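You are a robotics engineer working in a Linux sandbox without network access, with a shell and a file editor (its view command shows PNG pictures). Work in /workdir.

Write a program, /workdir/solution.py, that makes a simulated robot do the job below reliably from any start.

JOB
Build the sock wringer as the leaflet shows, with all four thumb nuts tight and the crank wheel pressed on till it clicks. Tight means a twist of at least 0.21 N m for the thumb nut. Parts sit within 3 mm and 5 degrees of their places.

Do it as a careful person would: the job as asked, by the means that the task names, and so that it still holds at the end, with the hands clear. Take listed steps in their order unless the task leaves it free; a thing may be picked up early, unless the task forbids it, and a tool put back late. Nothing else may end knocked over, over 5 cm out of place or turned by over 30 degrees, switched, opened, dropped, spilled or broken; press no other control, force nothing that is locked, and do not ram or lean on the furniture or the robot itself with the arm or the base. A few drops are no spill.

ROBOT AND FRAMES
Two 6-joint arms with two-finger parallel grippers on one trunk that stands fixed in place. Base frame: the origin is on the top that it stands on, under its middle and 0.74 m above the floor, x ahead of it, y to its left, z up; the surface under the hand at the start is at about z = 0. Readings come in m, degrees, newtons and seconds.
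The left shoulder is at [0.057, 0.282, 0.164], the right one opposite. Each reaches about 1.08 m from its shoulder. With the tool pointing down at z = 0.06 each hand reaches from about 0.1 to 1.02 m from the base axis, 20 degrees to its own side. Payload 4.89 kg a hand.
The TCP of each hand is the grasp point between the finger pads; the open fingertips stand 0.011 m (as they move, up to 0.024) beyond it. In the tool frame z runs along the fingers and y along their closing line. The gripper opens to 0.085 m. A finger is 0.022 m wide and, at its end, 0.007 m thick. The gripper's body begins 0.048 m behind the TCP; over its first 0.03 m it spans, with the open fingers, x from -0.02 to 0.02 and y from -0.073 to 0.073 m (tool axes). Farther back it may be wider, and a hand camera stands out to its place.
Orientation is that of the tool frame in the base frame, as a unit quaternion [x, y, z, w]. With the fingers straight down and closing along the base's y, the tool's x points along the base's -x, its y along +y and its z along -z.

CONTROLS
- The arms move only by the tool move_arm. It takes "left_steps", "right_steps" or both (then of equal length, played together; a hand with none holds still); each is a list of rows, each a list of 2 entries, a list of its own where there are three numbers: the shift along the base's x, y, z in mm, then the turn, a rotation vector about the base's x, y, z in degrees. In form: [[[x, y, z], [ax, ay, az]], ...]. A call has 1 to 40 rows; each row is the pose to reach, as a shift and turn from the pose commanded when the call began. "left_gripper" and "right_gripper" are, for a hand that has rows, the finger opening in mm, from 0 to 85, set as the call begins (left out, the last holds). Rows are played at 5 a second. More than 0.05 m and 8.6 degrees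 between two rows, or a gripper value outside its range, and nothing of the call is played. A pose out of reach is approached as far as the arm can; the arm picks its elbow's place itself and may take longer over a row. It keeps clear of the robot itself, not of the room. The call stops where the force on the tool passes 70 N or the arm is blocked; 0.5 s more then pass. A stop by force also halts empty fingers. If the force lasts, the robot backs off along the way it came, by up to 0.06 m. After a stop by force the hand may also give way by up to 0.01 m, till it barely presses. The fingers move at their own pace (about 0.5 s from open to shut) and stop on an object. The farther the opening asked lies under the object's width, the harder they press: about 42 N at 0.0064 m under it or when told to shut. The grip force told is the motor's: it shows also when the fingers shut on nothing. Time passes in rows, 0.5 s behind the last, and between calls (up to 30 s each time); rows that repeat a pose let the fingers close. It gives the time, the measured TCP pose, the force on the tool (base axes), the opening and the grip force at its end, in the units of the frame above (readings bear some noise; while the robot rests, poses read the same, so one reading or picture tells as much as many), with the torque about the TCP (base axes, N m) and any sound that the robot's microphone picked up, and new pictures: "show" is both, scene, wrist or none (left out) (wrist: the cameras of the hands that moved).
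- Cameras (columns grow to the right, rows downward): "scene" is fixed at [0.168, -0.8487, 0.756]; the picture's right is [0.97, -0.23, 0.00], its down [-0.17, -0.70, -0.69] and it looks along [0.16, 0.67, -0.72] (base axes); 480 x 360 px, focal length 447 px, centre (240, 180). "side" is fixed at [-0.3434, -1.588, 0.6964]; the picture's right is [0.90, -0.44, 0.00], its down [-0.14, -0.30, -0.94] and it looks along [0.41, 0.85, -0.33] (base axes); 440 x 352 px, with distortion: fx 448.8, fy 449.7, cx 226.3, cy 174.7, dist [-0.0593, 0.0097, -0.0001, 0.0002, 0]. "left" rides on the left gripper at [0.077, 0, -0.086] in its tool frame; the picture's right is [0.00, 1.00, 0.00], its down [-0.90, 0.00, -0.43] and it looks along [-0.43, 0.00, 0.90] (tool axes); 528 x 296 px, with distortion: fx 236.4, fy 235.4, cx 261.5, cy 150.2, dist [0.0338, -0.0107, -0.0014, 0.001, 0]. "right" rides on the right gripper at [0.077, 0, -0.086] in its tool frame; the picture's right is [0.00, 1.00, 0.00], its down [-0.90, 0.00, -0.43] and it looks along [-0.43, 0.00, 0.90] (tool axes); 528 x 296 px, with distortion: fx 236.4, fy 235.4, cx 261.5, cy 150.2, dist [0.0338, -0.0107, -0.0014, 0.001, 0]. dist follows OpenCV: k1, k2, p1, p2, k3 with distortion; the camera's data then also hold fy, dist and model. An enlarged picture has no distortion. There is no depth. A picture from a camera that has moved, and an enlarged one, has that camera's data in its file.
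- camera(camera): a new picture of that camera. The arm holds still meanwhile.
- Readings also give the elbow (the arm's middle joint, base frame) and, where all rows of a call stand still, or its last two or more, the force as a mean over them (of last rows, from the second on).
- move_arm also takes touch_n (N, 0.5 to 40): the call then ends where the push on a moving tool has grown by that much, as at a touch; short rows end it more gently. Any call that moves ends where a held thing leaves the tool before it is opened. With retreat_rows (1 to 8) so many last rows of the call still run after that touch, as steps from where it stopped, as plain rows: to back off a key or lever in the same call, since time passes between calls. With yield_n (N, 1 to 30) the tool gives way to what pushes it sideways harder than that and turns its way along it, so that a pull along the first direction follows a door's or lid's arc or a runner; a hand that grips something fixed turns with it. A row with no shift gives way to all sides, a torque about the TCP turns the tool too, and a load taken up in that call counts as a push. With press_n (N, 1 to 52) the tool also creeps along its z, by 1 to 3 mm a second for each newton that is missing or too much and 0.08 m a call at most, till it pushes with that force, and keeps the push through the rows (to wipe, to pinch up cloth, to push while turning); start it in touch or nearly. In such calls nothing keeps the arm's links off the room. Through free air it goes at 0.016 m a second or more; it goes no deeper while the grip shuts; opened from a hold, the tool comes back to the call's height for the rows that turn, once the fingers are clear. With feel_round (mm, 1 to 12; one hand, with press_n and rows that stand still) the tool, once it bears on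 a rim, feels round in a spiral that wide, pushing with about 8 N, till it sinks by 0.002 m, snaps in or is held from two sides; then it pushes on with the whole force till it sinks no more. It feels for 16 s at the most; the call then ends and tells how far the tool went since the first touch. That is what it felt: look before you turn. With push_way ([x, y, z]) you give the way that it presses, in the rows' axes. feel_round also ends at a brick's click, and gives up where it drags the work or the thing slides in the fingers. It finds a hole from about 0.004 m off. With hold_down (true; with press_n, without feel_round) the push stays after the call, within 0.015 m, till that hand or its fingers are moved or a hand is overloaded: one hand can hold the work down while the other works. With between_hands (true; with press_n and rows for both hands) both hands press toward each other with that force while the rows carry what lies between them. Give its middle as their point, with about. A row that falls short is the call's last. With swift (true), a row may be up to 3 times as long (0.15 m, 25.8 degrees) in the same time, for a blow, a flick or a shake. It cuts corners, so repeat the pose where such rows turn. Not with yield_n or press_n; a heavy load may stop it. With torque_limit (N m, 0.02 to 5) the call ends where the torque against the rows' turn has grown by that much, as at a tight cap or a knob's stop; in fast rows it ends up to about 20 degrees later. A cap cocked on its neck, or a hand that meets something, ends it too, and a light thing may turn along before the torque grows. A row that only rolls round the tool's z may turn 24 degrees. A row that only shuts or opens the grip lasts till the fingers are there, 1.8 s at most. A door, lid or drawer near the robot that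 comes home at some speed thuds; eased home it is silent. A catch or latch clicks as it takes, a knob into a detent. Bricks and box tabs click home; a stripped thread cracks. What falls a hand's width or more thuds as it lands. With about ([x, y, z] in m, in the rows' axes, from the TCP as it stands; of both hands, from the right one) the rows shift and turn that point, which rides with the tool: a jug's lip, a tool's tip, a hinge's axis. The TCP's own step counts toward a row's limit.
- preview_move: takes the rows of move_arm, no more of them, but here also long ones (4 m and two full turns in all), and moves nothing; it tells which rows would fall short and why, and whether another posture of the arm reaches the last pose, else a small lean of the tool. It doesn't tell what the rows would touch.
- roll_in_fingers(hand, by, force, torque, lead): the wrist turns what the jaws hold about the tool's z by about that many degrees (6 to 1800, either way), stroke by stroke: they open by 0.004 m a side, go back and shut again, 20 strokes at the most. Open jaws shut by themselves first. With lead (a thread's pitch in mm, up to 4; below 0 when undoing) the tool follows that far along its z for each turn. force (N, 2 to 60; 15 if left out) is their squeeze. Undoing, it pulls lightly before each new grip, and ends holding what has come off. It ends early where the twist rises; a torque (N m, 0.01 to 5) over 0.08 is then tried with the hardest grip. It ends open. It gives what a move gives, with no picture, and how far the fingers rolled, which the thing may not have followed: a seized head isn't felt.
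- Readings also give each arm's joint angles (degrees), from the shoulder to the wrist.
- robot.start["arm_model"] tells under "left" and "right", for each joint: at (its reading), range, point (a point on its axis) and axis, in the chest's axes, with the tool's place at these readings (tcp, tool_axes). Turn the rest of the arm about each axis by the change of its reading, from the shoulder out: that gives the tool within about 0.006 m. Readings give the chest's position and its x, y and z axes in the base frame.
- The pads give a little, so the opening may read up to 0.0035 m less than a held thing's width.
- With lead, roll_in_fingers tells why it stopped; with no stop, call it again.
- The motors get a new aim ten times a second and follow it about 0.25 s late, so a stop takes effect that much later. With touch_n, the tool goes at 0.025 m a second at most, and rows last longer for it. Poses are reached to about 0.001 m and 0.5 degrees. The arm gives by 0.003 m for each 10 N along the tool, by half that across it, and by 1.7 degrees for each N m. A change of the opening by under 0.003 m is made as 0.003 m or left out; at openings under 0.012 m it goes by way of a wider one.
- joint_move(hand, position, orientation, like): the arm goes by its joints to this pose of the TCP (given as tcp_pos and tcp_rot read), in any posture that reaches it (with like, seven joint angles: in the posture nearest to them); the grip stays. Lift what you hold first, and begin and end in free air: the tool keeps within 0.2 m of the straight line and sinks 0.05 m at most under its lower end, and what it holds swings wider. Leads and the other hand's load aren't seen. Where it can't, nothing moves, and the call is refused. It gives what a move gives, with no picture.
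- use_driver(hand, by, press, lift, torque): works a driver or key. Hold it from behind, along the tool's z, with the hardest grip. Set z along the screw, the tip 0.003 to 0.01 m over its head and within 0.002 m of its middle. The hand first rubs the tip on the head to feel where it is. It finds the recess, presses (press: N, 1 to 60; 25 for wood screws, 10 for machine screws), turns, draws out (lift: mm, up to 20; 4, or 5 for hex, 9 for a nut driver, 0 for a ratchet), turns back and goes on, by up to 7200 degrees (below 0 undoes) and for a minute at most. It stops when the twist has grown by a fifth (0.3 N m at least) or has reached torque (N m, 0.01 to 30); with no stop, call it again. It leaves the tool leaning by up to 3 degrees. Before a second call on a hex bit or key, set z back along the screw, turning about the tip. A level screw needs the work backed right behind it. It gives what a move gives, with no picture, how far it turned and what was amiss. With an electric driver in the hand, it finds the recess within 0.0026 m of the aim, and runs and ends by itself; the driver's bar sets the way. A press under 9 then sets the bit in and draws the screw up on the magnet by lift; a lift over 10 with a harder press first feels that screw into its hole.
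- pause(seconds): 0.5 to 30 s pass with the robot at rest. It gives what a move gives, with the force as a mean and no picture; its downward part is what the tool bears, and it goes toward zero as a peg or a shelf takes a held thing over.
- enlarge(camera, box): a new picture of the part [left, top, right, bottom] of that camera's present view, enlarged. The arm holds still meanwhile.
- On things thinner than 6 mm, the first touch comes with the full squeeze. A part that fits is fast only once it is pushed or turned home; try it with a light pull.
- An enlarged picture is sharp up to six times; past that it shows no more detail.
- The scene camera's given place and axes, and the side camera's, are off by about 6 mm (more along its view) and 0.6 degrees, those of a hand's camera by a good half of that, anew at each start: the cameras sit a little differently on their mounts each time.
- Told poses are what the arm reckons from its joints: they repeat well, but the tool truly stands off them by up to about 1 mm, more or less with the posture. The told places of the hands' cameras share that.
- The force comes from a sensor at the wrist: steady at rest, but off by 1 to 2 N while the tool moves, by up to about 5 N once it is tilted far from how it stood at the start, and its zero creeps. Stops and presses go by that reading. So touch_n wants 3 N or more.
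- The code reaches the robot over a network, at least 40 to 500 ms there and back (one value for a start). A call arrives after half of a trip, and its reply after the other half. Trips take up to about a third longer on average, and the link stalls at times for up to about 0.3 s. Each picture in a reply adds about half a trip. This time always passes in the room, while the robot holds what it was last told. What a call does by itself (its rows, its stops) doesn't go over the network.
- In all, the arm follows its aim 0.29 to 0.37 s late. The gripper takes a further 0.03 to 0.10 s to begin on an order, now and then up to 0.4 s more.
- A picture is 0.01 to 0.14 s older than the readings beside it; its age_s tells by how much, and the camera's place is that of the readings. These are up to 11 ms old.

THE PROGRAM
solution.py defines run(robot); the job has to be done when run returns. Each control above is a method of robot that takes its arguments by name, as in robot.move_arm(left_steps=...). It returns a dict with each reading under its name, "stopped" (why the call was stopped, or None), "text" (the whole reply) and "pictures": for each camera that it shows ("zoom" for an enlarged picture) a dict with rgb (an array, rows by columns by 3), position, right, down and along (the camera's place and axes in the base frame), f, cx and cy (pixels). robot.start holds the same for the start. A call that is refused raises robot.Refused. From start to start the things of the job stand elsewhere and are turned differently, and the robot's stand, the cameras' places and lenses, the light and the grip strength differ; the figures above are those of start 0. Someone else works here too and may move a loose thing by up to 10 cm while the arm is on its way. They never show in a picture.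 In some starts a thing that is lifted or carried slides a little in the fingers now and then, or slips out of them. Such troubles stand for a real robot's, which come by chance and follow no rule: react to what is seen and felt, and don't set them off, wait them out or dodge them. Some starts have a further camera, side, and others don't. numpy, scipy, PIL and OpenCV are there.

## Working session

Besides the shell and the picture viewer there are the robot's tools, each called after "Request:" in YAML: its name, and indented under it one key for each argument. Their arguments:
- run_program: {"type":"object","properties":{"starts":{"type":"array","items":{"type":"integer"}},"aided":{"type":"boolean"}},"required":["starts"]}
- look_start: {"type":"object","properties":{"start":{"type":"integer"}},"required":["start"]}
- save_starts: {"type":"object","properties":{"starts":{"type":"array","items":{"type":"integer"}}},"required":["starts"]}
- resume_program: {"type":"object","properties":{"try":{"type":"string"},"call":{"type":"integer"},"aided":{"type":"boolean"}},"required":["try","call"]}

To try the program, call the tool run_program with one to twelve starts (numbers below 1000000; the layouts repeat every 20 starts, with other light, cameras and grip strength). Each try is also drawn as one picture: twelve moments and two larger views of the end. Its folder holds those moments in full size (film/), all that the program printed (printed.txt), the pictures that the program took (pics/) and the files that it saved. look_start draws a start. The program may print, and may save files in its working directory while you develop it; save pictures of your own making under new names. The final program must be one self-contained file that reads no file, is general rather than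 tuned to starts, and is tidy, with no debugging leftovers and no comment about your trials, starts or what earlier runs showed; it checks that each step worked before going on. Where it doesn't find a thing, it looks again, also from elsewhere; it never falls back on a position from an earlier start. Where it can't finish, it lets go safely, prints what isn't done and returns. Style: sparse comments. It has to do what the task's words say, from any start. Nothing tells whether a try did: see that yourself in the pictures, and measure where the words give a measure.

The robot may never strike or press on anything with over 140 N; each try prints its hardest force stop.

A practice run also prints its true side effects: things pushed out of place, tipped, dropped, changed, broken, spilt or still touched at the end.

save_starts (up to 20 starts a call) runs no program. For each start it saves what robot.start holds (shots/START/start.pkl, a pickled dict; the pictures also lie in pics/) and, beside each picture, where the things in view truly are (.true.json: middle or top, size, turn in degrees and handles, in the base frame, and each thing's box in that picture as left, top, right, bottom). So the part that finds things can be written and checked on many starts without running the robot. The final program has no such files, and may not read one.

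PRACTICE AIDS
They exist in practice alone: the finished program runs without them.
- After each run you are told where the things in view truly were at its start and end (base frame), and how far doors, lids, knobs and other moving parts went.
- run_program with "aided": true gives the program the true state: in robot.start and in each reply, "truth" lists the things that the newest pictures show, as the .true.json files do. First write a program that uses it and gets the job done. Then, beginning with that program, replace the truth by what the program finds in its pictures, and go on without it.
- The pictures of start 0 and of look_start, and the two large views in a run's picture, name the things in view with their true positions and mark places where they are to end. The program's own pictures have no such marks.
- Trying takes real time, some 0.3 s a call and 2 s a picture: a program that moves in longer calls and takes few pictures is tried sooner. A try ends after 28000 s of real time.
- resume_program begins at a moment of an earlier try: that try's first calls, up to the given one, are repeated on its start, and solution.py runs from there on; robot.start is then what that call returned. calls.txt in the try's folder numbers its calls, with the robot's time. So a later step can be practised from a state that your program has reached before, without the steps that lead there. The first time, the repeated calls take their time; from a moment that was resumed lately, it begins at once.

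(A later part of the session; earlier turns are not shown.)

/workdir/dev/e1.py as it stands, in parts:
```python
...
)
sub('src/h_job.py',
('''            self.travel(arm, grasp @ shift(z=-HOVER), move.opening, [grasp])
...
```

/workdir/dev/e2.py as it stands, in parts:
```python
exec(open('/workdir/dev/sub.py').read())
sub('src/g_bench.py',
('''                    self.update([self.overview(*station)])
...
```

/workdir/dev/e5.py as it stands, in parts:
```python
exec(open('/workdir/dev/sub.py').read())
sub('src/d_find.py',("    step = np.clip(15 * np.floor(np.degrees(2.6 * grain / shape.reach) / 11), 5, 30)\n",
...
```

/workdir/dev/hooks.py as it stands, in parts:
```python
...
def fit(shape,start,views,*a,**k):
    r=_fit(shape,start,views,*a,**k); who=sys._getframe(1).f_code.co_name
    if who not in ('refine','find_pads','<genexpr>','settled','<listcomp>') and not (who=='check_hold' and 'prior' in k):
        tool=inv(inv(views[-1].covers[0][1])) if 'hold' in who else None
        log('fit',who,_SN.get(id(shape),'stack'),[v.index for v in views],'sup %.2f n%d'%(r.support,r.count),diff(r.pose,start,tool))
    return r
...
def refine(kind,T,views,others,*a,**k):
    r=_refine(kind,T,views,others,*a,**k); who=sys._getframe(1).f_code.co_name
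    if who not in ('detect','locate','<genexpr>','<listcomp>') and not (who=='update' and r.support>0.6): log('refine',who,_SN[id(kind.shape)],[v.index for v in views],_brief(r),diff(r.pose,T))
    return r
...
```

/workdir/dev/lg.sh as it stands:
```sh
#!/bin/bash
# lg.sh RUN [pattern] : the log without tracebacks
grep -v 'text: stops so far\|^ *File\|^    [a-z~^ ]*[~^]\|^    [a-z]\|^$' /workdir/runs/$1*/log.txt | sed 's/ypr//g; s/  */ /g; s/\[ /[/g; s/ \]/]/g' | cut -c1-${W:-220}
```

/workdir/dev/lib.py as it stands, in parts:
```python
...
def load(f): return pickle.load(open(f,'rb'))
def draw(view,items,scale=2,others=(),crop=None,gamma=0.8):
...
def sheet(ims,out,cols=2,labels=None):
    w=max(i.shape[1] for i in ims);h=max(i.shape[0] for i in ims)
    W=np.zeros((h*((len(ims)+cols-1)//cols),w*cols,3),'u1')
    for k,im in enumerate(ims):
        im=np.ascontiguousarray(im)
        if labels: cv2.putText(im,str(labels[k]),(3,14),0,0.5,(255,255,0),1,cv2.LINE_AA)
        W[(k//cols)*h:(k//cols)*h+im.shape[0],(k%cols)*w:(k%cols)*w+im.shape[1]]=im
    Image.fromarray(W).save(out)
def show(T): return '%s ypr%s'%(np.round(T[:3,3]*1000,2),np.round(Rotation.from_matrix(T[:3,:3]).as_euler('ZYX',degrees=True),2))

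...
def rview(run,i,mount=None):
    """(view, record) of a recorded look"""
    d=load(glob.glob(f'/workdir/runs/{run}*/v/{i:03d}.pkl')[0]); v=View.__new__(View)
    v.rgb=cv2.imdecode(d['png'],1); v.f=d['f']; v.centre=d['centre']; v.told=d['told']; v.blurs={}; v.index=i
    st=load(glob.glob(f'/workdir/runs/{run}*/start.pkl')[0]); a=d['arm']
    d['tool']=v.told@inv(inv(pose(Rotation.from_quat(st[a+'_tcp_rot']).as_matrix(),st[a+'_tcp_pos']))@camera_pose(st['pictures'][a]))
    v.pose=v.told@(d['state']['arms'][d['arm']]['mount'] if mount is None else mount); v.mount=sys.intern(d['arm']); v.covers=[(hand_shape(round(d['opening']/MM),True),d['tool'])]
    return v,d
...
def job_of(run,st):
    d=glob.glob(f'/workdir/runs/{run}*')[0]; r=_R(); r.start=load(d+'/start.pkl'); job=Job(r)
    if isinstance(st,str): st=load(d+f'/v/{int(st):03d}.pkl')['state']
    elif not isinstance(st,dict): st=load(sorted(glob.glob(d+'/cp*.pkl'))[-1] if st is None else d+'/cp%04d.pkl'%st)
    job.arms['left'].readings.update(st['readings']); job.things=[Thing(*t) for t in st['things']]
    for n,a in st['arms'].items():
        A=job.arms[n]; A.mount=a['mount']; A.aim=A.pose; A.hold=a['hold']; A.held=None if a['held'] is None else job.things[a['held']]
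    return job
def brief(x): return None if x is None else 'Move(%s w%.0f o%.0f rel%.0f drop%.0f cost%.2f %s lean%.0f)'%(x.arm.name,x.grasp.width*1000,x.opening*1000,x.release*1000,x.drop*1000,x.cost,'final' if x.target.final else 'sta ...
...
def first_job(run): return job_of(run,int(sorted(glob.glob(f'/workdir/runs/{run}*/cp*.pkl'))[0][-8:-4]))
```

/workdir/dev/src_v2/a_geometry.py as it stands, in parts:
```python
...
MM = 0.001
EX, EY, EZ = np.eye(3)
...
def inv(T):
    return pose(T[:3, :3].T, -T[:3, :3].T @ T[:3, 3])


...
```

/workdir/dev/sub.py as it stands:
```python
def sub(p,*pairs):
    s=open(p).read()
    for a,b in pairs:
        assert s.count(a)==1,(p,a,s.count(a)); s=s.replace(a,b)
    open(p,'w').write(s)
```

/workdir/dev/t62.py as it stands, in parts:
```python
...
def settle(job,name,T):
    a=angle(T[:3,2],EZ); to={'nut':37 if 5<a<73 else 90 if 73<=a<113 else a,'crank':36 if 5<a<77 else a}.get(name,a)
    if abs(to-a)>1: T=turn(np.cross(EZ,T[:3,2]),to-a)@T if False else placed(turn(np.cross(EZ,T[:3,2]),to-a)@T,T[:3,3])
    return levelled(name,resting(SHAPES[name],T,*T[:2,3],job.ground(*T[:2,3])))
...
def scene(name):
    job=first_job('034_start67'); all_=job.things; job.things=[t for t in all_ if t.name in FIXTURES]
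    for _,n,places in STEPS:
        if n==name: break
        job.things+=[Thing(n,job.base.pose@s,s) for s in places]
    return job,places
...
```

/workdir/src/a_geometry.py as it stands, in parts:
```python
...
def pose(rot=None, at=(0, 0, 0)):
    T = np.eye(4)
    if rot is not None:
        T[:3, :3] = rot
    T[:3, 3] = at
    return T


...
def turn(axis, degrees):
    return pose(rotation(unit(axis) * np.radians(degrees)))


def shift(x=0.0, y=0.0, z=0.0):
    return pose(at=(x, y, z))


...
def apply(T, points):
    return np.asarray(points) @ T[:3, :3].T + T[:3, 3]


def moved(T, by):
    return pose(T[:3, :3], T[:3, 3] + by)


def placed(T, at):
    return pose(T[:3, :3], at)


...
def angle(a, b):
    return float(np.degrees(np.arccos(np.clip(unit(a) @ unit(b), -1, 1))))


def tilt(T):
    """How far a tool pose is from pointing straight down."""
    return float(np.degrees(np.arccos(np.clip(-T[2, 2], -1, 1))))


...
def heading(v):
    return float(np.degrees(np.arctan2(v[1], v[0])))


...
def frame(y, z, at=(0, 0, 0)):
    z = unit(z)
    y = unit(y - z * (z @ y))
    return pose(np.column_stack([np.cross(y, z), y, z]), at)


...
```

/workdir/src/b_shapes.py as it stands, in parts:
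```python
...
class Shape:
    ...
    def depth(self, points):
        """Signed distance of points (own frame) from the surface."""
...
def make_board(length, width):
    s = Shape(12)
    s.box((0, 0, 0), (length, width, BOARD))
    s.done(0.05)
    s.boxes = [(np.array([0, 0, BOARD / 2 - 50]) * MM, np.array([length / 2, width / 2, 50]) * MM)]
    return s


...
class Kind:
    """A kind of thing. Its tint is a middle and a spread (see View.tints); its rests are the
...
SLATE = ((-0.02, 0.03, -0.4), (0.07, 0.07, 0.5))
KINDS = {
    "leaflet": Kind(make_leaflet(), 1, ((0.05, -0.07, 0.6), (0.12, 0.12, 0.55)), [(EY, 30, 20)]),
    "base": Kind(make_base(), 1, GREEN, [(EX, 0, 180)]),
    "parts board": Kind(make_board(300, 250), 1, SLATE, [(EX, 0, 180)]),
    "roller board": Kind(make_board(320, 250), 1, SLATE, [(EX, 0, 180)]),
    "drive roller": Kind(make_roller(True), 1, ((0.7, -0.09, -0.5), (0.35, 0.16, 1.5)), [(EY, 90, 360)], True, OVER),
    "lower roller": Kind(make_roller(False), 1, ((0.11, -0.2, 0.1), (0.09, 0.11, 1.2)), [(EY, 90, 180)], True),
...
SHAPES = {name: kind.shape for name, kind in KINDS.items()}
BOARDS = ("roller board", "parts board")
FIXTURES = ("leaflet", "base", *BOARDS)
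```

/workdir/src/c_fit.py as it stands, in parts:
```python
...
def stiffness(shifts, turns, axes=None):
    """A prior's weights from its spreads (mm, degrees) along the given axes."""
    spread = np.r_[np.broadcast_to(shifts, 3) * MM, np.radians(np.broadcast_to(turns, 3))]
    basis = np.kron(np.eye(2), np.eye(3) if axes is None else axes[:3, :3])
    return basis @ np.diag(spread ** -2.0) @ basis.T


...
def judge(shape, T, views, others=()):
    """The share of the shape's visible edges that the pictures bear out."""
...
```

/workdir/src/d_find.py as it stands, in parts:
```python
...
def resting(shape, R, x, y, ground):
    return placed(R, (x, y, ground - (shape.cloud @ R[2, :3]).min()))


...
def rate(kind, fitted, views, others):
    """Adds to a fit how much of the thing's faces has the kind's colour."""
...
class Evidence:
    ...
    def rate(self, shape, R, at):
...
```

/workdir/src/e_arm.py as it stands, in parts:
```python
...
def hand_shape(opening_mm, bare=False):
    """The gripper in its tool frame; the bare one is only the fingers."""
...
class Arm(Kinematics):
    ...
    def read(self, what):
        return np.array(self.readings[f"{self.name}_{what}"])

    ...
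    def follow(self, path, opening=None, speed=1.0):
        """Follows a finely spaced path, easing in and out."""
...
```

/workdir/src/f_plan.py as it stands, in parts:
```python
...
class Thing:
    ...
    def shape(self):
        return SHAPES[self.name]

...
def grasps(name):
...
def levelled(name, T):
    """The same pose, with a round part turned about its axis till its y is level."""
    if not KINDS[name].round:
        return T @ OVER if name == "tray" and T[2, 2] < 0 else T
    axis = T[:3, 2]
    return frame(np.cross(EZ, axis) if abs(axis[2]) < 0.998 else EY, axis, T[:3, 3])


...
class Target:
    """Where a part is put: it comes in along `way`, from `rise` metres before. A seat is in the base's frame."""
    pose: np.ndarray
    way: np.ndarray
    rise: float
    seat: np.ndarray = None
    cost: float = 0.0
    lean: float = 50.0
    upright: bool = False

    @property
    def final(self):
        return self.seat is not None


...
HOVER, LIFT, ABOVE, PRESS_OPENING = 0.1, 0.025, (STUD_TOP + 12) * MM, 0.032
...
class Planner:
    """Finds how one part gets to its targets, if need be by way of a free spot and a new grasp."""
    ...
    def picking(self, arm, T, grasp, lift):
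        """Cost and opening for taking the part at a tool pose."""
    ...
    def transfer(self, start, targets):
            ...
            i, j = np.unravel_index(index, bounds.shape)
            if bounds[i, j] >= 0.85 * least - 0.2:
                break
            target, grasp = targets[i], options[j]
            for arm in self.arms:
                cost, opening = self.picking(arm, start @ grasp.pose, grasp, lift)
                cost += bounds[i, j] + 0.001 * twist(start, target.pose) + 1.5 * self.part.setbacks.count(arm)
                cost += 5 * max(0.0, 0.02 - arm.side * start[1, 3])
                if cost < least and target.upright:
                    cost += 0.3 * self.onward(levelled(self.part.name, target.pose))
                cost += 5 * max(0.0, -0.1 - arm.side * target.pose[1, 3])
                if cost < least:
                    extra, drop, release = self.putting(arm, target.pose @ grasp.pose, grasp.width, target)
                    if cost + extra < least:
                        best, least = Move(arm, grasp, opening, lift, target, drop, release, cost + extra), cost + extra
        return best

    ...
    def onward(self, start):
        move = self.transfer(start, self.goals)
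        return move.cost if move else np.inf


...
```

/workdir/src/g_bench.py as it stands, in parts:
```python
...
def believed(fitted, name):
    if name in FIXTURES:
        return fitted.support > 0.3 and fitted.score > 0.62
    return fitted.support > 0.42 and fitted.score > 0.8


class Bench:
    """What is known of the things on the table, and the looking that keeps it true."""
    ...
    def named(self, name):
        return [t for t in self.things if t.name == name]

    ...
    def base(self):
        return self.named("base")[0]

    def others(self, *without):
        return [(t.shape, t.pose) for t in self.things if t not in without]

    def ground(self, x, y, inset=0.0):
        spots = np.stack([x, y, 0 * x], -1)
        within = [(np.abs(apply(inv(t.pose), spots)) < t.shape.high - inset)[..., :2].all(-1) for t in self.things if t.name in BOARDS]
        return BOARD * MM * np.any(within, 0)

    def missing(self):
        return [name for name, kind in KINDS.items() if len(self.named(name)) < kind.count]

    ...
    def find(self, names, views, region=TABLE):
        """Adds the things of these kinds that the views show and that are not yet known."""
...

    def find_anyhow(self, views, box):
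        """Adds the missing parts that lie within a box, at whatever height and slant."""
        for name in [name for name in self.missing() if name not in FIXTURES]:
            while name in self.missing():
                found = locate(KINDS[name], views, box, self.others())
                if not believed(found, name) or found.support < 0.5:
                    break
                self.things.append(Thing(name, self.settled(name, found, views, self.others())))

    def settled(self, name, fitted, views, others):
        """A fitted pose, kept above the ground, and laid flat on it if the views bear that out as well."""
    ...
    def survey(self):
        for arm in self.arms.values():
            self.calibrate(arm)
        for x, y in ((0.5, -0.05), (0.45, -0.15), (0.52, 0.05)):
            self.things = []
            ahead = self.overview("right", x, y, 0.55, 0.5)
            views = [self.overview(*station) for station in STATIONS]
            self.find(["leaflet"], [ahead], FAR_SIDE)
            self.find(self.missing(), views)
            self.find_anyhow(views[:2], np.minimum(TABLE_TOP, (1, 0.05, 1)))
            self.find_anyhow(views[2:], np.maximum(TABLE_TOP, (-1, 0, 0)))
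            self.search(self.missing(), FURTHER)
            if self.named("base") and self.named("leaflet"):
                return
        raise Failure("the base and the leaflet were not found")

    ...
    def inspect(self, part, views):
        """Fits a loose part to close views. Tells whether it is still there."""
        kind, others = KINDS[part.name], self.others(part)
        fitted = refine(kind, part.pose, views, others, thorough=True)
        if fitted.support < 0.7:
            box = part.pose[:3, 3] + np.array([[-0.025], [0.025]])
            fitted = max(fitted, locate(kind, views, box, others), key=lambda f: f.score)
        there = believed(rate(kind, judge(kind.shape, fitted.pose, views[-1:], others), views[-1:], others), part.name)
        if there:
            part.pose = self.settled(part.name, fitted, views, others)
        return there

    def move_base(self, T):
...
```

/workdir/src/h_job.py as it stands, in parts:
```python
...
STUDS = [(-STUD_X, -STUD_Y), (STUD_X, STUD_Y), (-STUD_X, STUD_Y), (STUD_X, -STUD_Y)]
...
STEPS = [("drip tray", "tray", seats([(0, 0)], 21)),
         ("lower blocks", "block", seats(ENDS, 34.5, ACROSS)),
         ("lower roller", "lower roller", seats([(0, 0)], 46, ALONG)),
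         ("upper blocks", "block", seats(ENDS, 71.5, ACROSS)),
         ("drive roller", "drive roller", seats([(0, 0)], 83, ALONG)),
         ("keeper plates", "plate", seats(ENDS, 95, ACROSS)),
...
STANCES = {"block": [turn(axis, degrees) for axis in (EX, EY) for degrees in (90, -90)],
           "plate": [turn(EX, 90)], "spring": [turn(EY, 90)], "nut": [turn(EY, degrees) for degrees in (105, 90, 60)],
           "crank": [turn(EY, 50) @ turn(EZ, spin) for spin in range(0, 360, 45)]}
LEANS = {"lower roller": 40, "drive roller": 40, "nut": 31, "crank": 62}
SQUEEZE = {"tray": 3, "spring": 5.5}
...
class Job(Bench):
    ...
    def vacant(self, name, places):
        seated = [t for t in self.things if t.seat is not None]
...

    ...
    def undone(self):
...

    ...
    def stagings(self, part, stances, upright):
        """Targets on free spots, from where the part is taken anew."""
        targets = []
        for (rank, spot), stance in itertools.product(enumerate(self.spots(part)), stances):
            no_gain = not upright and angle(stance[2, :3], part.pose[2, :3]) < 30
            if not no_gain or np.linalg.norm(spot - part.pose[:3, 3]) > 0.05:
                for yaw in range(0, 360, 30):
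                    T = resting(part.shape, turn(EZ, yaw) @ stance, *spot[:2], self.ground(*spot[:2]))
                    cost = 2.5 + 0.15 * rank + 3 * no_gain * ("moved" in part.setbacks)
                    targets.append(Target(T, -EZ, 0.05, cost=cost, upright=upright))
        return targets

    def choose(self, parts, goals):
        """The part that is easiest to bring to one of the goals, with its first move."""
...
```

```bash
cd /workdir && cat > /tmp/e3.py <<'EOF'
exec(open('/workdir/dev/sub.py').read())
sub('src/h_job.py',
('''"crank": [turn(EY, 50) @ turn(EZ, spin) for spin in range(0, 360, 45)]}''','''"crank": [turn(EY, degrees) @ turn(EZ, spin) for degrees in (50, 70) for spin in range(0, 360, 45)]}'''),
('''            no_gain = not upright and angle(stance[2, :3], part.pose[2, :3]) < 30
            if not no_gain or np.linalg.norm(spot - part.pose[:3, 3]) > 0.05:
''','''            no_gain = angle(stance[2, :3], part.pose[2, :3]) < 25
            if upright or not no_gain or np.linalg.norm(spot - part.pose[:3, 3]) > 0.05:
'''),
('''3 * no_gain * ("moved" in part.setbacks)
                    targets.append(Target(T, -EZ, 0.05, cost=cost, upright=upright))
''','''3 * no_gain * part.setbacks.count("moved")
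                    targets.append(Target(T, -EZ, 0.05, cost=cost, onward=upright * (1 if no_gain else 0.3)))
'''))
sub('src/f_plan.py',
('''    upright: bool = False
''','''    onward: float = 0.0
'''),
('''from `rise` metres before. A seat is in the base's frame."""''','''from `rise` metres before. A seat is in the base's frame.
    The tool leans by `lean` degrees at most, and `onward` weighs the cost of the move that has to follow."""'''),
('''                if cost < least and target.upright:
                    cost += 0.3 * self.onward(levelled(self.part.name, target.pose))
                cost += 5 * max(0.0, -0.1 - arm.side * target.pose[1, 3])
''','''                cost += 5 * max(0.0, -0.1 - arm.side * target.pose[1, 3])
                if cost < least and target.onward:
                    cost += target.onward * self.onward(levelled(self.part.name, target.pose))
'''))
EOF
python3 /tmp/e3.py; cat > /tmp/d.py <<'EOF'
exec(open('/workdir/dev/t62.py').read().split("if __name__")[0])
job,places=scene('nut'); part=Thing('nut',resting(SHAPES['nut'],turn(EY,180),.25,-.12,job.ground(np.float64(.25),np.float64(-.12)))); job.things.append(part); print(show(part.pose))
P=Planner(job.arms.values(),part,job.things,[]); C=collections.Counter()
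for g in grasps('nut'):
    T=part.pose@g.pose
    if tilt(T)<62: C[round(tilt(T)),round(1000*apply(T,hand_shape(40).cloud)[:,2].min(),1),P.picking(job.arms['right'],T,g,LIFT)[0]<99]+=1
print(sorted(C.items()))
EOF
python3 /tmp/d.py &  timeout 560 python3 dev/t62.py crank; wait
```

```text
crank tilt 36 (0.338, 0.128) l54:24>30 F90(0s)
crank tilt 36 (0.25, -0.12) r54:26>33 F90(0s)
crank tilt 36 (0.36, -0.34) r54:24>30 F90(0s)
crank tilt 36 (0.338, 0.128) l54:22>15 S0(6s) | l54:45>45 F90(0s)
[ 250.  -120.     7.5] ypr[180.   0. 180.]
[((0, np.float64(0.3), False), 24), ((0, np.float64(3.8), False), 3), ((0, np.float64(3.8), np.True_), 21), ((0, np.float64(6.8), False), 3), ((0, np.float64(6.8), np.True_), 21), ((0, np.float64(9.8), False), 3), ((0, np.float64(9.8), np.True_), 21), ((15, np.float64(-2.4), False), 48), ((15, np.float64(1.0), False), 48), ((15, np.float64(3.9), False), 9), ((15, np.float64(3.9), np.True_), 39), ((15, np.float64(6.8), False), 9), ((15, np.float64(6.8), np.True_), 39), ((30, np.float64(-4.6), False), 48), ((30, np.float64(-1.5), False), 48), ((30, np.float64(1.1), False), 48), ((30, np.float64(3.7), False), 26), ((30, np.float64(3.7), np.True_), 22), ((45, np.float64(-6.1), False), 48), ((45, np.float64(-3.6), False), 48), ((45, np.float64(-1.5), False), 48), ((45, np.float64(0.6), False), 48), ((60, np.float64(-33.1), False), 24), ((60, np.float64(-31.4), False), 24), ((60, np.float64(-29.9), False), 24), ((60, np.float64(-28.4), False), 24), ((60, np.float64(-6.9), False), 24), ((60, np.float64(-5.1), False), 24), ((60, np.float64(-3.6), False), 24), ((60, np.float64(-2.1), False), 24)]
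crank tilt 36 (0.25, -0.12) r54:10>30 S0(9s) | l54:30>60 F90(11s)
crank tilt 36 (0.36, -0.34) r54:10>30 S0(10s) | r54:45>47 F90(13s)
crank tilt 36 (0.338, 0.128) l54:22>15 S0(6s) | l54:45>45 F90(0s)
crank tilt 36 (0.25, -0.12) r54:6>30 S0(10s) | r54:30>61 F90(12s)
crank tilt 36 (0.36, -0.34) r54:22>15 S0(10s) | r54:30>61 F90(13s)
crank tilt 90 (0.338, 0.128) l54:15>15 F90(0s)
crank tilt 90 (0.25, -0.12) r54:15>15 F90(1s)
crank tilt 90 (0.36, -0.34) r54:15>15 F90(1s)
crank tilt 153 (0.338, 0.128) l54:48>35 S70(2s) | l54:24>30 F90(0s)
crank tilt 153 (0.25, -0.12) r54:49>38 S70(2s) | r54:39>15 F90(0s)
crank tilt 153 (0.36, -0.34) r54:49>38 S70(2s) | r54:39>15 F90(0s)
```

```bash
cd /workdir && cat > /tmp/e4.py <<'EOF'
exec(open('/workdir/dev/sub.py').read())
sub('src/h_job.py',
('''           "plate": [turn(EX, 90)], "spring": [turn(EY, 90)], "nut": [turn(EY, degrees) for degrees in (105, 90, 60)],
''','''           "plate": [turn(EX, 90)], "spring": [turn(EY, 90)],
           "nut": [turn(EY, degrees) @ turn(EZ, spin) for degrees in (105, 60) for spin in range(0, 360, 30)],
'''))
EOF
python3 /tmp/e4.py; cat > dev/t63.py <<'EOF'
"""dry run of the whole job on the 20 layouts"""
exec(open('/workdir/dev/t62.py').read().split("if __name__")[0])
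def whole(job,only=None):
    out=[]
    while job.undone()[0][1]:
        title,name,places=job.undone()[0]; seq=[]
        for n in range(8):
            t=time.time(); parts=[t for t in job.named(name) if t.loose]
            if not parts or only and name not in only:
                seat=job.vacant(name,places)[0]; part=parts[0] if parts else Thing(name,seat); job.things+=[part]*(not parts); part.seat=seat; part.pose=job.base.pose@seat; break
            goals=job.goals(name,places); part,m=job.choose(parts,goals)
            if m is None:
                seq.append('FAIL'+str([show(p.pose) for p in parts])); part=parts[0]; part.seat=goals[0].seat; part.pose=goals[0].pose; break
            T=part.pose@m.grasp.pose
            if not m.target.final or m.cost>3 or name=='nut' and m.cost>1.5: seq.append('(%.0f,%.0f) %s%.0f %.0f>%.0f c%.1f %s%.0f>%.0f %.0fs'%(*part.pose[:2,3]*1000,m.arm.name[0],m.grasp.width*1000,tilt(T),tilt(m.target.pose@m.grasp.pose),m.cost,'F' if m.target.final else 'S',angle(part.pose[:3,2],EZ),angle(m.target.pose[:3,2],EZ),time.time()-t))
            if m.target.final and name=='nut':
                part.pose=moved(shift(*m.target.pose[:3,3]),.0055*EZ); _,m2=job.choose([part],goals)
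                if m2 is None or m2.cost>1.5: seq.append('REGRIP '+str(brief(m2)))
            part.pose,part.seat=(m.target.pose,m.target.seat) if m.target.final else (settle(job,name,m.target.pose),None); part.setbacks.append('moved')
            if m.target.final: break
        else:
            seq.append('LOOP'); part.seat=goals[0].seat; part.pose=goals[0].pose
        if seq: out.append(name+': '+' | '.join(seq))
    return out
if __name__=='__main__':
  for s in map(int,sys.argv[2:]):
    job=first_job('034_start67'); leaf=job.named('leaflet'); job.things=[Thing(n,T) for n,T in load(f'/workdir/data/scene{s}.pkl')]
    for t in job.things:
        if t.loose: t.pose=levelled(t.name,resting(t.shape,t.pose,*t.pose[:2,3],job.ground(*t.pose[:2,3]))) if t.name=='nut' else t.pose
    if not job.named('leaflet'): job.things+=leaf
    t=time.time(); o=whole(job,None if sys.argv[1]=='all' else sys.argv[1].split(',')); print(s,'%.0fs'%(time.time()-t),' || '.join(o),flush=True)
EOF
(timeout 570 python3 dev/t63.py nut 0 1 2 3 4 5 6 7 8 9 > /tmp/o1.txt &  timeout 570 python3 dev/t63.py nut 10 11 12 13 14 15 16 17 18 19 > /tmp/o2.txt; wait); cat /tmp/o1.txt /tmp/o2.txt; python3 dev/t62.py nut | tail -3
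```

```text
0 18s nut: (395,20) r28 3>30 c1.9 F33>0 5s || nut: (158,284) l28 15>15 c2.3 F0>0 2s
1 24s nut: (48,135) l28 20>15 c1.9 F35>0 3s || nut: (226,291) l28 11>45 c6.4 S40>0 11s
2 19s nut: (222,283) l28 14>15 c1.6 F25>0 4s || nut: (227,357) l28 42>0 c2.4 F42>0 2s
3 17s nut: (281,287) l28 12>30 c2.7 F42>0 4s || nut: (140,279) l28 14>15 c2.9 F1>0 1s
4 20s nut: (185,357) l28 37>15 c5.8 S38>60 4s
5 17s nut: (49,216) l28 20>15 c2.4 F35>0 2s
6 14s nut: (123,280) l28 29>30 c2.7 F1>0 2s
7 19s nut: (50,139) l28 13>30 c3.2 F40>0 2s
8 18s nut: (242,291) l28 16>15 c1.7 F28>0 5s || nut: (156,292) l28 16>15 c2.6 F2>0 2s
9 28s nut: (368,119) l28 5>45 c5.6 S40>0 7s || nut: (186,376) l28 30>15 c5.0 S45>60 3s | (300,220) l28 7>30 c1.6 F37>0 1s
10 26s nut: (228,187) l28 5>15 c1.5 F20>0 5s || nut: (166,275) l28 28>30 c3.9 F2>0 8s
11 15s nut: (160,274) l28 14>15 c2.2 F1>0 2s
12 16s nut: (222,276) l28 2>0 c1.6 F2>0 4s || nut: (222,337) l28 32>30 c5.7 S4>0 4s
13 16s nut: (157,265) l28 14>15 c1.9 F1>0 2s
14 24s nut: (61,263) l28 28>30 c2.5 F2>0 2s
15 140s nut: (225,127) r28 21>30 c3.0 F9>0 8s | REGRIP None || nut: (66,253) l28 29>30 c5.2 S1>60 17s | (300,120) l28 13>19 c4.1 S37>60 16s | (300,80) l28 13>19 c3.8 S37>60 14s | (300,80) l28 13>19 c3.8 S37>60 14s | (300,80) l28 13>19 c3.8 S37>60 15s | (300,80) l28 13>19 c3.8 S37>60 15s | (300,80) l28 13>19 c3.8 S37>60 15s | (300,80) l28 13>19 c3.8 S37>60 15s | LOOP
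16 17s nut: (77,257) l28 28>30 c2.6 F2>0 2s
17 9s nut: (222,250) l28 18>15 c1.7 F30>0 3s
18 20s nut: (48,213) l28 20>15 c2.2 F34>0 5s || nut: (141,287) l28 29>30 c2.9 F1>0 2s
19 22s nut: (221,289) l28 17>15 c1.6 F32>0 3s || nut: (167,369) l28 30>30 c4.8 F1>0 6s
nut tilt 180 (0.338, 0.128) l28:30>45 S105(4s) | r28:45>45 S0(4s) | l28:0>0 F0(1s)
nut tilt 180 (0.25, -0.12) r28:30>45 S105(5s) | l28:60>30 F0(6s)
nut tilt 180 (0.36, -0.34) r28:30>45 S105(4s) | l28:60>30 F0(4s)
```

```bash
cd /workdir && cat > dev/t64.py <<'EOF'
exec(open('/workdir/dev/t62.py').read().split("if __name__")[0])
for run in ('030_start55','029_start35'):
    job=first_job(run); job.things=[t for t in job.things if t.name in FIXTURES]
    for t in job.things: print(t.name,show(t.pose))
    for _,n,places in STEPS[:8]: job.things+=[Thing(n,job.base.pose@s,s) for s in places]
    leaf=job.named('leaflet')[0]
    for seat in STEPS[8][2]:
        part=Thing('nut',shift(*(job.base.pose@seat)[:3,3])); P=Planner(job.arms.values(),part,job.things,[]); C=collections.Counter(); G=[]
        for g in grasps('nut'):
            T=part.pose@g.pose
            if tilt(T)>1 or abs(g.pose[2,3]-grasps('nut')[0].pose[2,3])>1e-4: continue
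            G.append((round(heading(T[:3,0])),round(1000*leaf.shape.depth(apply(inv(leaf.pose)@T,hand_shape(40).cloud)).min()),''.join(a.name[0] for a in job.arms.values() if P.picking(a,T,g,LIFT)[0]<99)))
        print(show(part.pose),sorted(G)[::2])
EOF
python3 dev/t64.py; python3 - <<'EOF'
exec(open('/workdir/dev/lib.py').read())
for s in range(20):
    d=dict((n,T) for n,T in load(f'/workdir/data/scene{s}.pkl')); b=d['base']
    print(s,'base',(b[:2,3]*1000).round(),round(heading(b[:3,0])),'farthest stud x %.0f'%max(apply(b,np.array([x,y,0])*MM)[0]*1000 for x,y in STUDS), show(d['leaflet']) if 'leaflet' in d else '')
EOF
```

```text
leaflet [ 599.11 -138.11  129.1 ] ypr[ 0.13 30.    0.  ]
base [ 363.92 -113.73   -0.  ] ypr[-3.14  0.   -0.  ]
parts board [344.61 155.08   4.  ] ypr[-0.04 -0.    0.  ]
roller board [ 347.25 -433.99    4.  ] ypr[ 0.07 -0.   -0.  ]
[ 282.46 -138.3   133.5 ] ypr[0. 0. 0.] [(-165, 259, 'rl'), (-135, 250, 'rl'), (-105, 246, 'rl'), (-75, 246, 'rl'), (-45, 250, 'rl'), (-15, 238, 'rl'), (15, 238, 'rl'), (45, 250, 'rl'), (75, 246, 'rl'), (105, 246, 'rl'), (135, 250, 'rl'), (165, 259, 'rl')]
[445.39 -89.15 133.5 ] ypr[0. 0. 0.] [(-165, 118, 'rl'), (-135, 109, 'rl'), (-105, 105, 'rl'), (-75, 105, 'rl'), (-45, 109, 'r'), (-15, 97, 'rl'), (15, 97, 'rl'), (45, 109, 'rl'), (75, 105, 'rl'), (105, 105, 'rl'), (135, 109, 'rl'), (165, 118, 'rl')]
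[285.63 -80.39 133.5 ] ypr[0. 0. 0.] [(-165, 256, 'rl'), (-135, 247, 'rl'), (-105, 244, 'rl'), (-75, 244, 'rl'), (-45, 247, 'r'), (-15, 235, 'rl'), (15, 235, 'rl'), (45, 247, 'l'), (75, 244, 'rl'), (105, 244, 'rl'), (135, 247, 'rl'), (165, 256, 'rl')]
[ 442.22 -147.06  133.5 ] ypr[0. 0. 0.] [(-165, 121, 'rl'), (-135, 112, 'rl'), (-105, 108, 'rl'), (-75, 108, 'rl'), (-45, 112, 'r'), (-15, 100, 'rl'), (15, 100, 'l'), (45, 112, 'rl'), (75, 108, 'rl'), (105, 108, 'rl'), (135, 112, 'rl'), (165, 121, 'rl')]
leaflet [ 599.   -137.34  129.1 ] ypr[ 0.12 30.    0.  ]
base [ 365.62 -112.33   -0.  ] ypr[-3.24  0.   -0.  ]
parts board [ 364.9  -433.46    4.  ] ypr[0.09 0.   0.  ]
roller board [353.48 155.65   4.  ] ypr[ 0.19 -0.   -0.  ]
[ 284.11 -136.77  133.5 ] ypr[0. 0. 0.] [(-165, 258, 'rl'), (-135, 249, 'rl'), (-105, 245, 'rl'), (-75, 245, 'rl'), (-45, 248, 'rl'), (-15, 236, 'rl'), (15, 236, 'rl'), (45, 249, 'rl'), (75, 245, 'rl'), (105, 245, 'rl'), (135, 248, 'rl'), (165, 258, 'rl')]
[447.13 -87.89 133.5 ] ypr[0. 0. 0.] [(-165, 116, 'rl'), (-135, 107, 'rl'), (-105, 104, 'rl'), (-75, 104, 'rl'), (-45, 107, 'r'), (-15, 95, 'rl'), (15, 95, 'rl'), (45, 107, 'rl'), (75, 104, 'rl'), (105, 104, 'rl'), (135, 107, 'rl'), (165, 116, 'rl')]
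[287.38 -78.86 133.5 ] ypr[0. 0. 0.] [(-165, 255, 'rl'), (-135, 246, 'rl'), (-105, 242, 'rl'), (-75, 242, 'rl'), (-45, 245, 'r'), (-15, 233, 'rl'), (15, 233, 'rl'), (45, 246, 'l'), (75, 242, 'rl'), (105, 242, 'rl'), (135, 245, 'rl'), (165, 255, 'rl')]
[ 443.85 -145.8   133.5 ] ypr[0. 0. 0.] [(-165, 119, 'rl'), (-135, 110, 'rl'), (-105, 107, 'rl'), (-75, 107, 'rl'), (-45, 110, 'r'), (-15, 98, 'rl'), (15, 98, 'l'), (45, 110, 'rl'), (75, 107, 'rl'), (105, 107, 'rl'), (135, 110, 'rl'), (165, 119, 'rl')]
0 base [ 340. -142.] -83 farthest stud x 379 [ 595.73 -138.99  129.1 ] ypr[ 0.13 30.    0.  ]
1 base [ 391. -143.] 87 farthest stud x 423 
2 base [398. -69.] 90 farthest stud x 427 [593.45 -34.1  151.16] ypr[ 1.16 29.42  1.4 ]
3 base [ 377. -151.] 118 farthest stud x 441 
4 base [350. -36.] 99 farthest stud x 392 
5 base [ 343. -129.] 90 farthest stud x 372 
6 base [ 342. -107.] 92 farthest stud x 373 
7 base [ 390. -118.] 65 farthest stud x 450 
8 base [359. -96.] 70 farthest stud x 415 
9 base [348. -29.] 90 farthest stud x 377 [603.04 -33.3  149.77] ypr[ 0.36 33.22  0.5 ]
10 base [ 404. -148.] 81 farthest stud x 446 
11 base [ 392. -142.] 55 farthest stud x 462 
12 base [340.  15.] 89 farthest stud x 371 [596.3   17.57 146.16] ypr[ 0.65 30.32  0.68]
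13 base [ 381. -134.] 84 farthest stud x 419 
14 base [351. -28.] 90 farthest stud x 380 
15 base [ 365. -110.] -2 farthest stud x 446 [553.41 -66.59 137.92] ypr[-178.42   35.27    5.7 ]
16 base [ 344. -120.] 90 farthest stud x 373 
17 base [ 344. -128.] 90 farthest stud x 373 
18 base [ 341. -132.] 94 farthest stud x 375 
19 base [346. -42.] 88 farthest stud x 377 [600.76 -28.15 144.3 ] ypr[ 0.45 31.61  0.1 ]
```

```bash
cd /workdir && for r in runs/029* runs/030* runs/034*; do echo -n "$r "; W=120 dev/lg.sh ${r#runs/} | grep -m2 'detect .* board' | sed 's/.*detect //; s/\[4, 5, 6, 7\] [0-9.]*s//; s/ 4\.\].*//' | tr '\n' ' '; echo; done
```

```text
runs/029_start22 parts board  [Fit(0.49/0.67 n214 [346.3 255.4 roller board  [Fit(0.50/0.41 n231 [351.3 -334.9 
runs/029_start31 parts board  [Fit(0.49/0.35 n195 [355.7 -434.6 roller board  [Fit(0.48/0.71 n220 [344.3 154.7 
runs/029_start35 parts board  [Fit(0.43/0.46 n209 [364.9 -433.5 roller board  [Fit(0.36/0.72 n290 [353.5 155.6 
runs/029_start38 parts board  [Fit(0.55/0.72 n235 [345.1 155.4 roller board  [Fit(0.50/0.51 n202 [347.4 -432.7 
runs/030_start41 parts board  [Fit(0.69/0.83 n112 [345. 155. roller board  [Fit(0.43/0.50 n176 [349. -435.1 
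runs/030_start42 parts board  [Fit(0.70/0.83 n110 [345.3 255. roller board  [Fit(0.54/0.58 n188 [352.6 -335.5 
runs/030_start44 parts board  [Fit(0.56/0.58 n180 [358.7 -335.3 roller board  [Fit(0.55/0.81 n116 [354.9 254.6 
runs/030_start46 parts board  [Fit(0.70/0.79 n112 [344.6 155.2 roller board  [Fit(0.53/0.53 n179 [349.1 -434.9 
runs/030_start49 parts board  [Fit(0.72/0.82 n113 [344.3 254.8 roller board  [Fit(0.60/0.58 n186 [351.2 -335.2 
runs/030_start53 parts board  [Fit(0.71/0.71 n112 [344.1 156. roller board  [Fit(0.54/0.38 n179 [348.8 -434.3 
runs/030_start55 parts board  [Fit(0.65/0.79 n112 [344.6 155.1 roller board  [Fit(0.44/0.45 n177 [347.3 -434. 
runs/030_start57 parts board  [Fit(0.67/0.77 n112 [345. 156.2 roller board  [Fit(0.57/0.38 n179 [348.9 -434.8 
runs/034_start60 parts board  [Fit(0.39/0.44 n169 [367. -434.5 roller board  [Fit(0.47/0.74 n115 [351.7 155.1 
runs/034_start63 parts board  [Fit(0.65/0.78 n114 [345.1 155.8 roller board  [Fit(0.46/0.45 n167 [352.7 -434.9 
runs/034_start65 parts board  [Fit(0.72/0.78 n114 [345. 155.3 roller board  [Fit(0.56/0.53 n168 [348.8 -434.8 
runs/034_start67 parts board  [Fit(0.70/0.81 n112 [345.2 156. roller board  [Fit(0.52/0.55 n173 [348.8 -434.6 
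```

```bash
cd /workdir && python3 - <<'EOF'
exec(open('/workdir/dev/sub.py').read())
a='''    "parts board": Kind(make_board(300, 250), 1, SLATE, [(EX, 0, 180)]),
'''; b='''    "roller board": Kind(make_board(320, 250), 1, SLATE, [(EX, 0, 180)]),
'''
sub('src/b_shapes.py',(a+b,b+a))
EOF
cat > dev/t65.py <<'EOF'
exec(open('/workdir/dev/lib.py').read())
for run in sys.argv[1:]:
    V=[rview(run,i)[0] for i in (4,5,6,7)]; B=Bench.__new__(Bench); B.things=[]
    B.find(['base',*BOARDS],V); print(run,[(t.name,*(t.pose[:2,3]*1000).round().tolist()) for t in B.things],flush=True)
EOF
python3 dev/t65.py 029_start22 029_start31 029_start35 029_start38 030_start41 030_start42 030_start44 030_start46 > /tmp/o1.txt & python3 dev/t65.py 030_start49 030_start53 030_start55 030_start57 034_start60 034_start63 034_start65 034_start67; wait; cat /tmp/o1.txt
python3 - <<'EOF'
exec(open('/workdir/dev/lib.py').read())
job=job_of('034_start65','108'); part=min(job.named('nut'),key=lambda t:np.linalg.norm(t.pose[:3,3]-(.231,.263,0))); ims=[]
for i in (106,107,108):
    v=rview('034_start65',i)[0]; f=rate(KINDS['nut'],judge(part.shape,part.pose,[v],job.others(part)),[v],job.others(part)); print(i,f.support,f.colour,f.count)
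    ims.append(draw(v,[(part.shape,part.pose)],2))
sheet(ims,'pics/a.png',3)
EOF
```

```text
030_start49 [('roller board', 351.0, -335.0), ('parts board', 344.0, 255.0)]
030_start53 [('base', 377.0, -132.0), ('roller board', 349.0, -434.0), ('parts board', 344.0, 156.0)]
030_start55 [('base', 364.0, -114.0), ('roller board', 347.0, -434.0), ('parts board', 345.0, 155.0)]
030_start57 [('base', 345.0, -130.0), ('roller board', 349.0, -435.0), ('parts board', 345.0, 156.0)]
034_start60 [('base', 340.0, -142.0), ('roller board', 348.0, -435.0), ('parts board', 347.0, 155.0)]
034_start63 [('base', 381.0, -152.0), ('roller board', 355.0, 156.0), ('parts board', 360.0, -435.0)]
034_start65 [('base', 345.0, -131.0), ('roller board', 349.0, -435.0), ('parts board', 345.0, 155.0)]
034_start67 [('base', 394.0, -117.0), ('roller board', 349.0, -435.0), ('parts board', 345.0, 156.0)]
029_start22 [('base', 396.0, -68.0), ('roller board', 358.0, -336.0), ('parts board', 344.0, 256.0)]
029_start31 [('base', 391.0, -141.0), ('roller board', 346.0, -435.0), ('parts board', 345.0, 155.0)]
029_start35 [('base', 364.0, -113.0), ('roller board', 347.0, -433.0), ('parts board', 343.0, 155.0)]
029_start38 [('base', 345.0, -133.0), ('roller board', 355.0, 155.0), ('parts board', 357.0, -432.0)]
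030_start41 [('base', 389.0, -147.0), ('roller board', 355.0, 155.0), ('parts board', 356.0, -435.0)]
030_start42 [('base', 396.0, -67.0), ('roller board', 353.0, -335.0), ('parts board', 345.0, 255.0)]
030_start44 [('base', 350.0, -35.0), ('roller board', 349.0, -335.0), ('parts board', 345.0, 255.0)]
030_start46 [('base', 343.0, -100.0), ('roller board', 349.0, -435.0), ('parts board', 345.0, 155.0)]
106 0.7248296080814288 0.9043306112289429 83
107 0.7100236204700663 0.9364216923713684 82
108 0.36440147124295413 0.9503318667411804 82
```

View /workdir/pics/a.png

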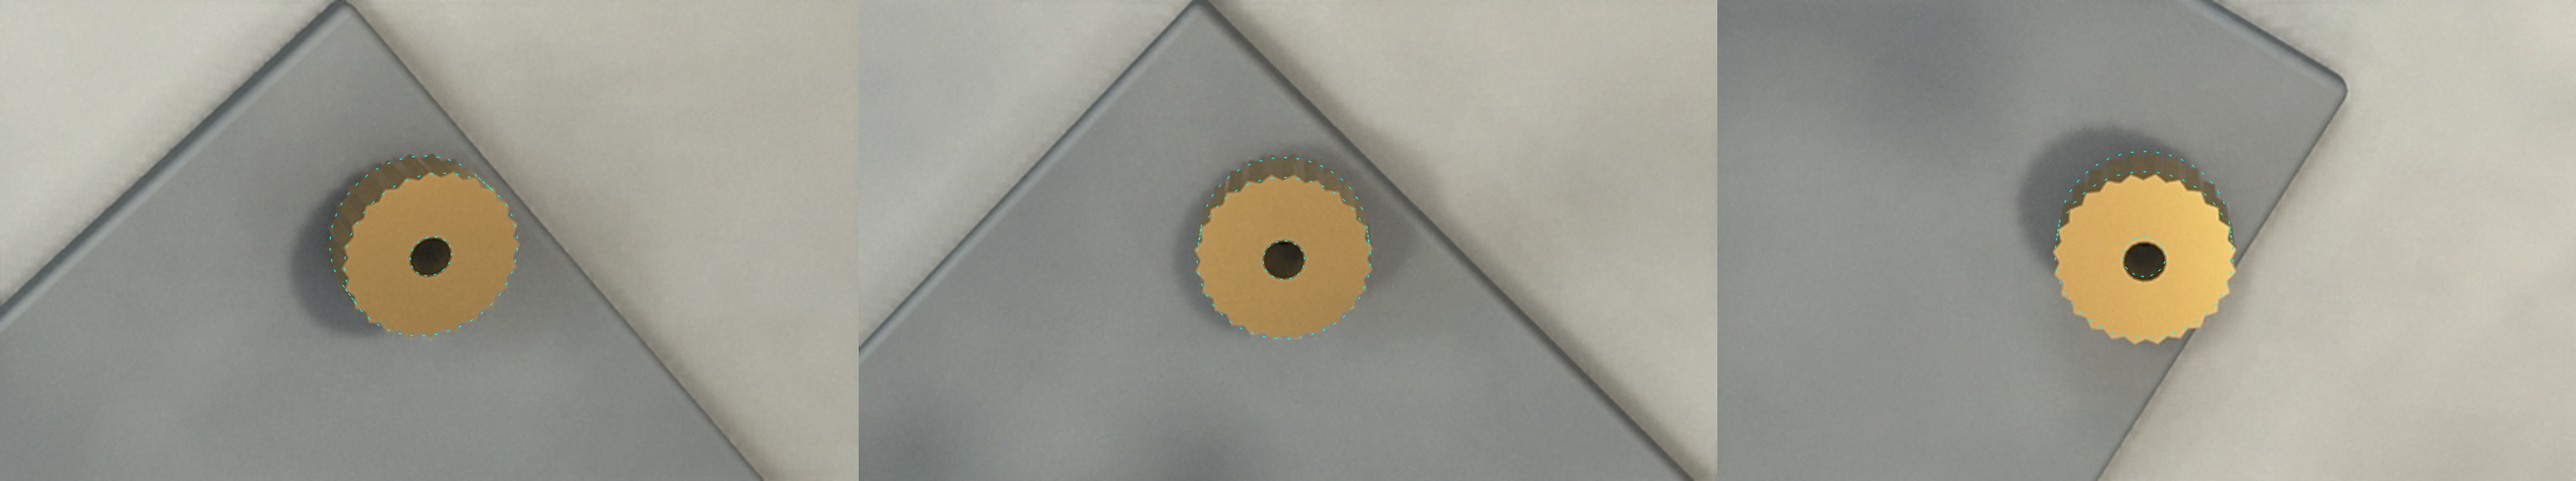

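```bash
cd /workdir && cat > /tmp/e5.py <<'EOF'
exec(open('/workdir/dev/sub.py').read())
sub('src/g_bench.py',
('''        there = believed(rate(kind, judge(kind.shape, fitted.pose, views[-1:], others), views[-1:], others), part.name)
        if there:
            part.pose = self.settled(part.name, fitted, views, others)
        return there
''','''        T = self.settled(part.name, fitted, views, others)
        # The newest view is the one that the hand goes in from, so it has the last word.
        last = fit(kind.shape, T, views[-1:], others, (1.5, 1, 0.6), stiffness((1, 1, 0.03), 0.03))
        there = any(believed(rate(kind, f, views[-1:], others), part.name)
                    for f in (last, judge(kind.shape, fitted.pose, views[-1:], others)))
        if there:
            part.pose = placed(T, last.pose[:3, 3]) if last.support > 0.42 else T
        return there
'''),
('''    def find_anyhow(self''','''    def sort_boards(self, views):
        """The two boards differ only a little in length, so both ways to name them are weighed."""
        boards = [t for t in self.things if t.name in BOARDS]
        options = [[(name, refine(KINDS[name], t.pose, views, self.others(*boards))) for name, t in zip(names, boards)]
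                   for names in (BOARDS, BOARDS[::-1])]
        for thing, (name, fitted) in zip(boards, max(options, key=lambda option: sum(f.support for _, f in option))):
            thing.name, thing.pose = name, fitted.pose

    def find_anyhow(self'''),
('''            self.find(self.missing(), views)
''','''            self.find(FIXTURES, views)
            self.sort_boards(views)
            self.find(self.missing(), views)
'''))
EOF
python3 /tmp/e5.py; sed -i "s/B.find(\['base',\*BOARDS\],V);/B.find(FIXTURES,V); B.sort_boards(V);/; s/for t in B.things\]/for t in B.things if t.name in BOARDS]/" dev/t65.py
python3 dev/t65.py 029_start22 029_start31 029_start35 029_start38 030_start41 030_start42 030_start44 030_start46 > /tmp/o1.txt & python3 dev/t65.py 030_start49 030_start53 030_start55 030_start57 034_start60 034_start63 034_start65 034_start67; wait; cat /tmp/o1.txt;  W=200 dev/lg.sh 034_start65 | awk '$2>470 && $2<500' | cut -c1-200 | head -20
```

```text
030_start49 [('roller board', 351.0, -335.0), ('parts board', 344.0, 255.0)]
030_start53 [('roller board', 349.0, -434.0), ('parts board', 344.0, 156.0)]
030_start55 [('roller board', 347.0, -434.0), ('parts board', 345.0, 155.0)]
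030_start57 [('roller board', 349.0, -435.0), ('parts board', 345.0, 156.0)]
034_start60 [('roller board', 348.0, -435.0), ('parts board', 342.0, 155.0)]
034_start63 [('parts board', 345.0, 156.0), ('roller board', 353.0, -435.0)]
034_start65 [('roller board', 349.0, -435.0), ('parts board', 345.0, 155.0)]
034_start67 [('roller board', 349.0, -435.0), ('parts board', 345.0, 156.0)]
029_start22 [('roller board', 358.0, -336.0), ('parts board', 344.0, 256.0)]
029_start31 [('roller board', 346.0, -435.0), ('parts board', 345.0, 155.0)]
029_start35 [('roller board', 347.0, -433.0), ('parts board', 343.0, 155.0)]
029_start38 [('parts board', 345.0, 155.0), ('roller board', 358.0, -432.0)]
030_start41 [('parts board', 345.0, 155.0), ('roller board', 357.0, -435.0)]
030_start42 [('roller board', 353.0, -335.0), ('parts board', 345.0, 255.0)]
030_start44 [('roller board', 349.0, -335.0), ('parts board', 345.0, 255.0)]
030_start46 [('roller board', 349.0, -435.0), ('parts board', 345.0, 155.0)]
 336 472.3 > move_arm left 22 {'touch_n': 5} p [345. -50.6 106.1] F [-0.1, -0.2, 0.6] M [-0.01, 0.05, -0.01] o 0.0801 44.8 | row 22 (left): TOUCH
 340 477.2 verify plate[344.5 -50.2 95.] [-179.8 0. 0.] ..
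 340 477.2 refine verify plate [53] Fit(0.92/0.99 n84 [344.4 -50.9 94.6] [-179.8 1.4 0.4]) d[-0.13 -0.73 -0.41] r[-0.38 -1.37 0.02]
 340 477.2 == checkpoint 340
 340 477.2 advance plate ..
 340 477.2 choose -> [plate[394.1 285.6 12.2] [23.6 7.5 -13.8], Move(left w80 o85 rel85 drop0 cost1.88 final lean0 at [345. -210.2 95.] [0.2 0. 0.])] 0.3s
 340 477.2 approach plate[394.1 285.6 12.2] [23.6 7.5 -13.8] Move(left w80 o85 rel85 drop0 cost1.88 final lean0 at [345. -210.2 95.] [0.2 0. 0.]) ..
 346 485.0 refine inspect plate [54, 55] Fit(0.90/0.98 n219 [394.3 285.4 11.7] [23.1 6.6 -14.3]) d[0.13 -0.19 -0.54] r[-0.04 -1.07 -0.44]
 346 485.0 inspect -> True 0.4s
 346 485.0 choose -> [plate[394.3 285.4 11.7] [23.1 6.6 -14.3], Move(left w80 o85 rel85 drop0 cost1.84 final lean0 at [345. -210.2 95.] [0.2 0. 0.])] 0.3s
 347 485.0 approach -> Move(left w80 o85 rel85 drop0 cost1.84 final lean0 at [345. -210.2 95.] [0.2 0. 0.]) 0.8s
 347 485.0 take plate[394.3 285.4 11.7] [23.1 6.6 -14.3] Move(left w80 o85 rel85 drop0 cost1.84 final lean0 at [345. -210.2 95.] [0.2 0. 0.])
 351 493.8 > move_arm left 12 {'touch_n': 7} p [395.7 289.2 23.] F [0.1, -0.2, 0.7] M [0.02, 0.01, -0.05] o 0.0853 0.1 | 
 354 499.1 !! take Failure the plate was not gripped
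 354 499.1 !! advance Failure the plate was not gripped
 354 499.1 recover
```

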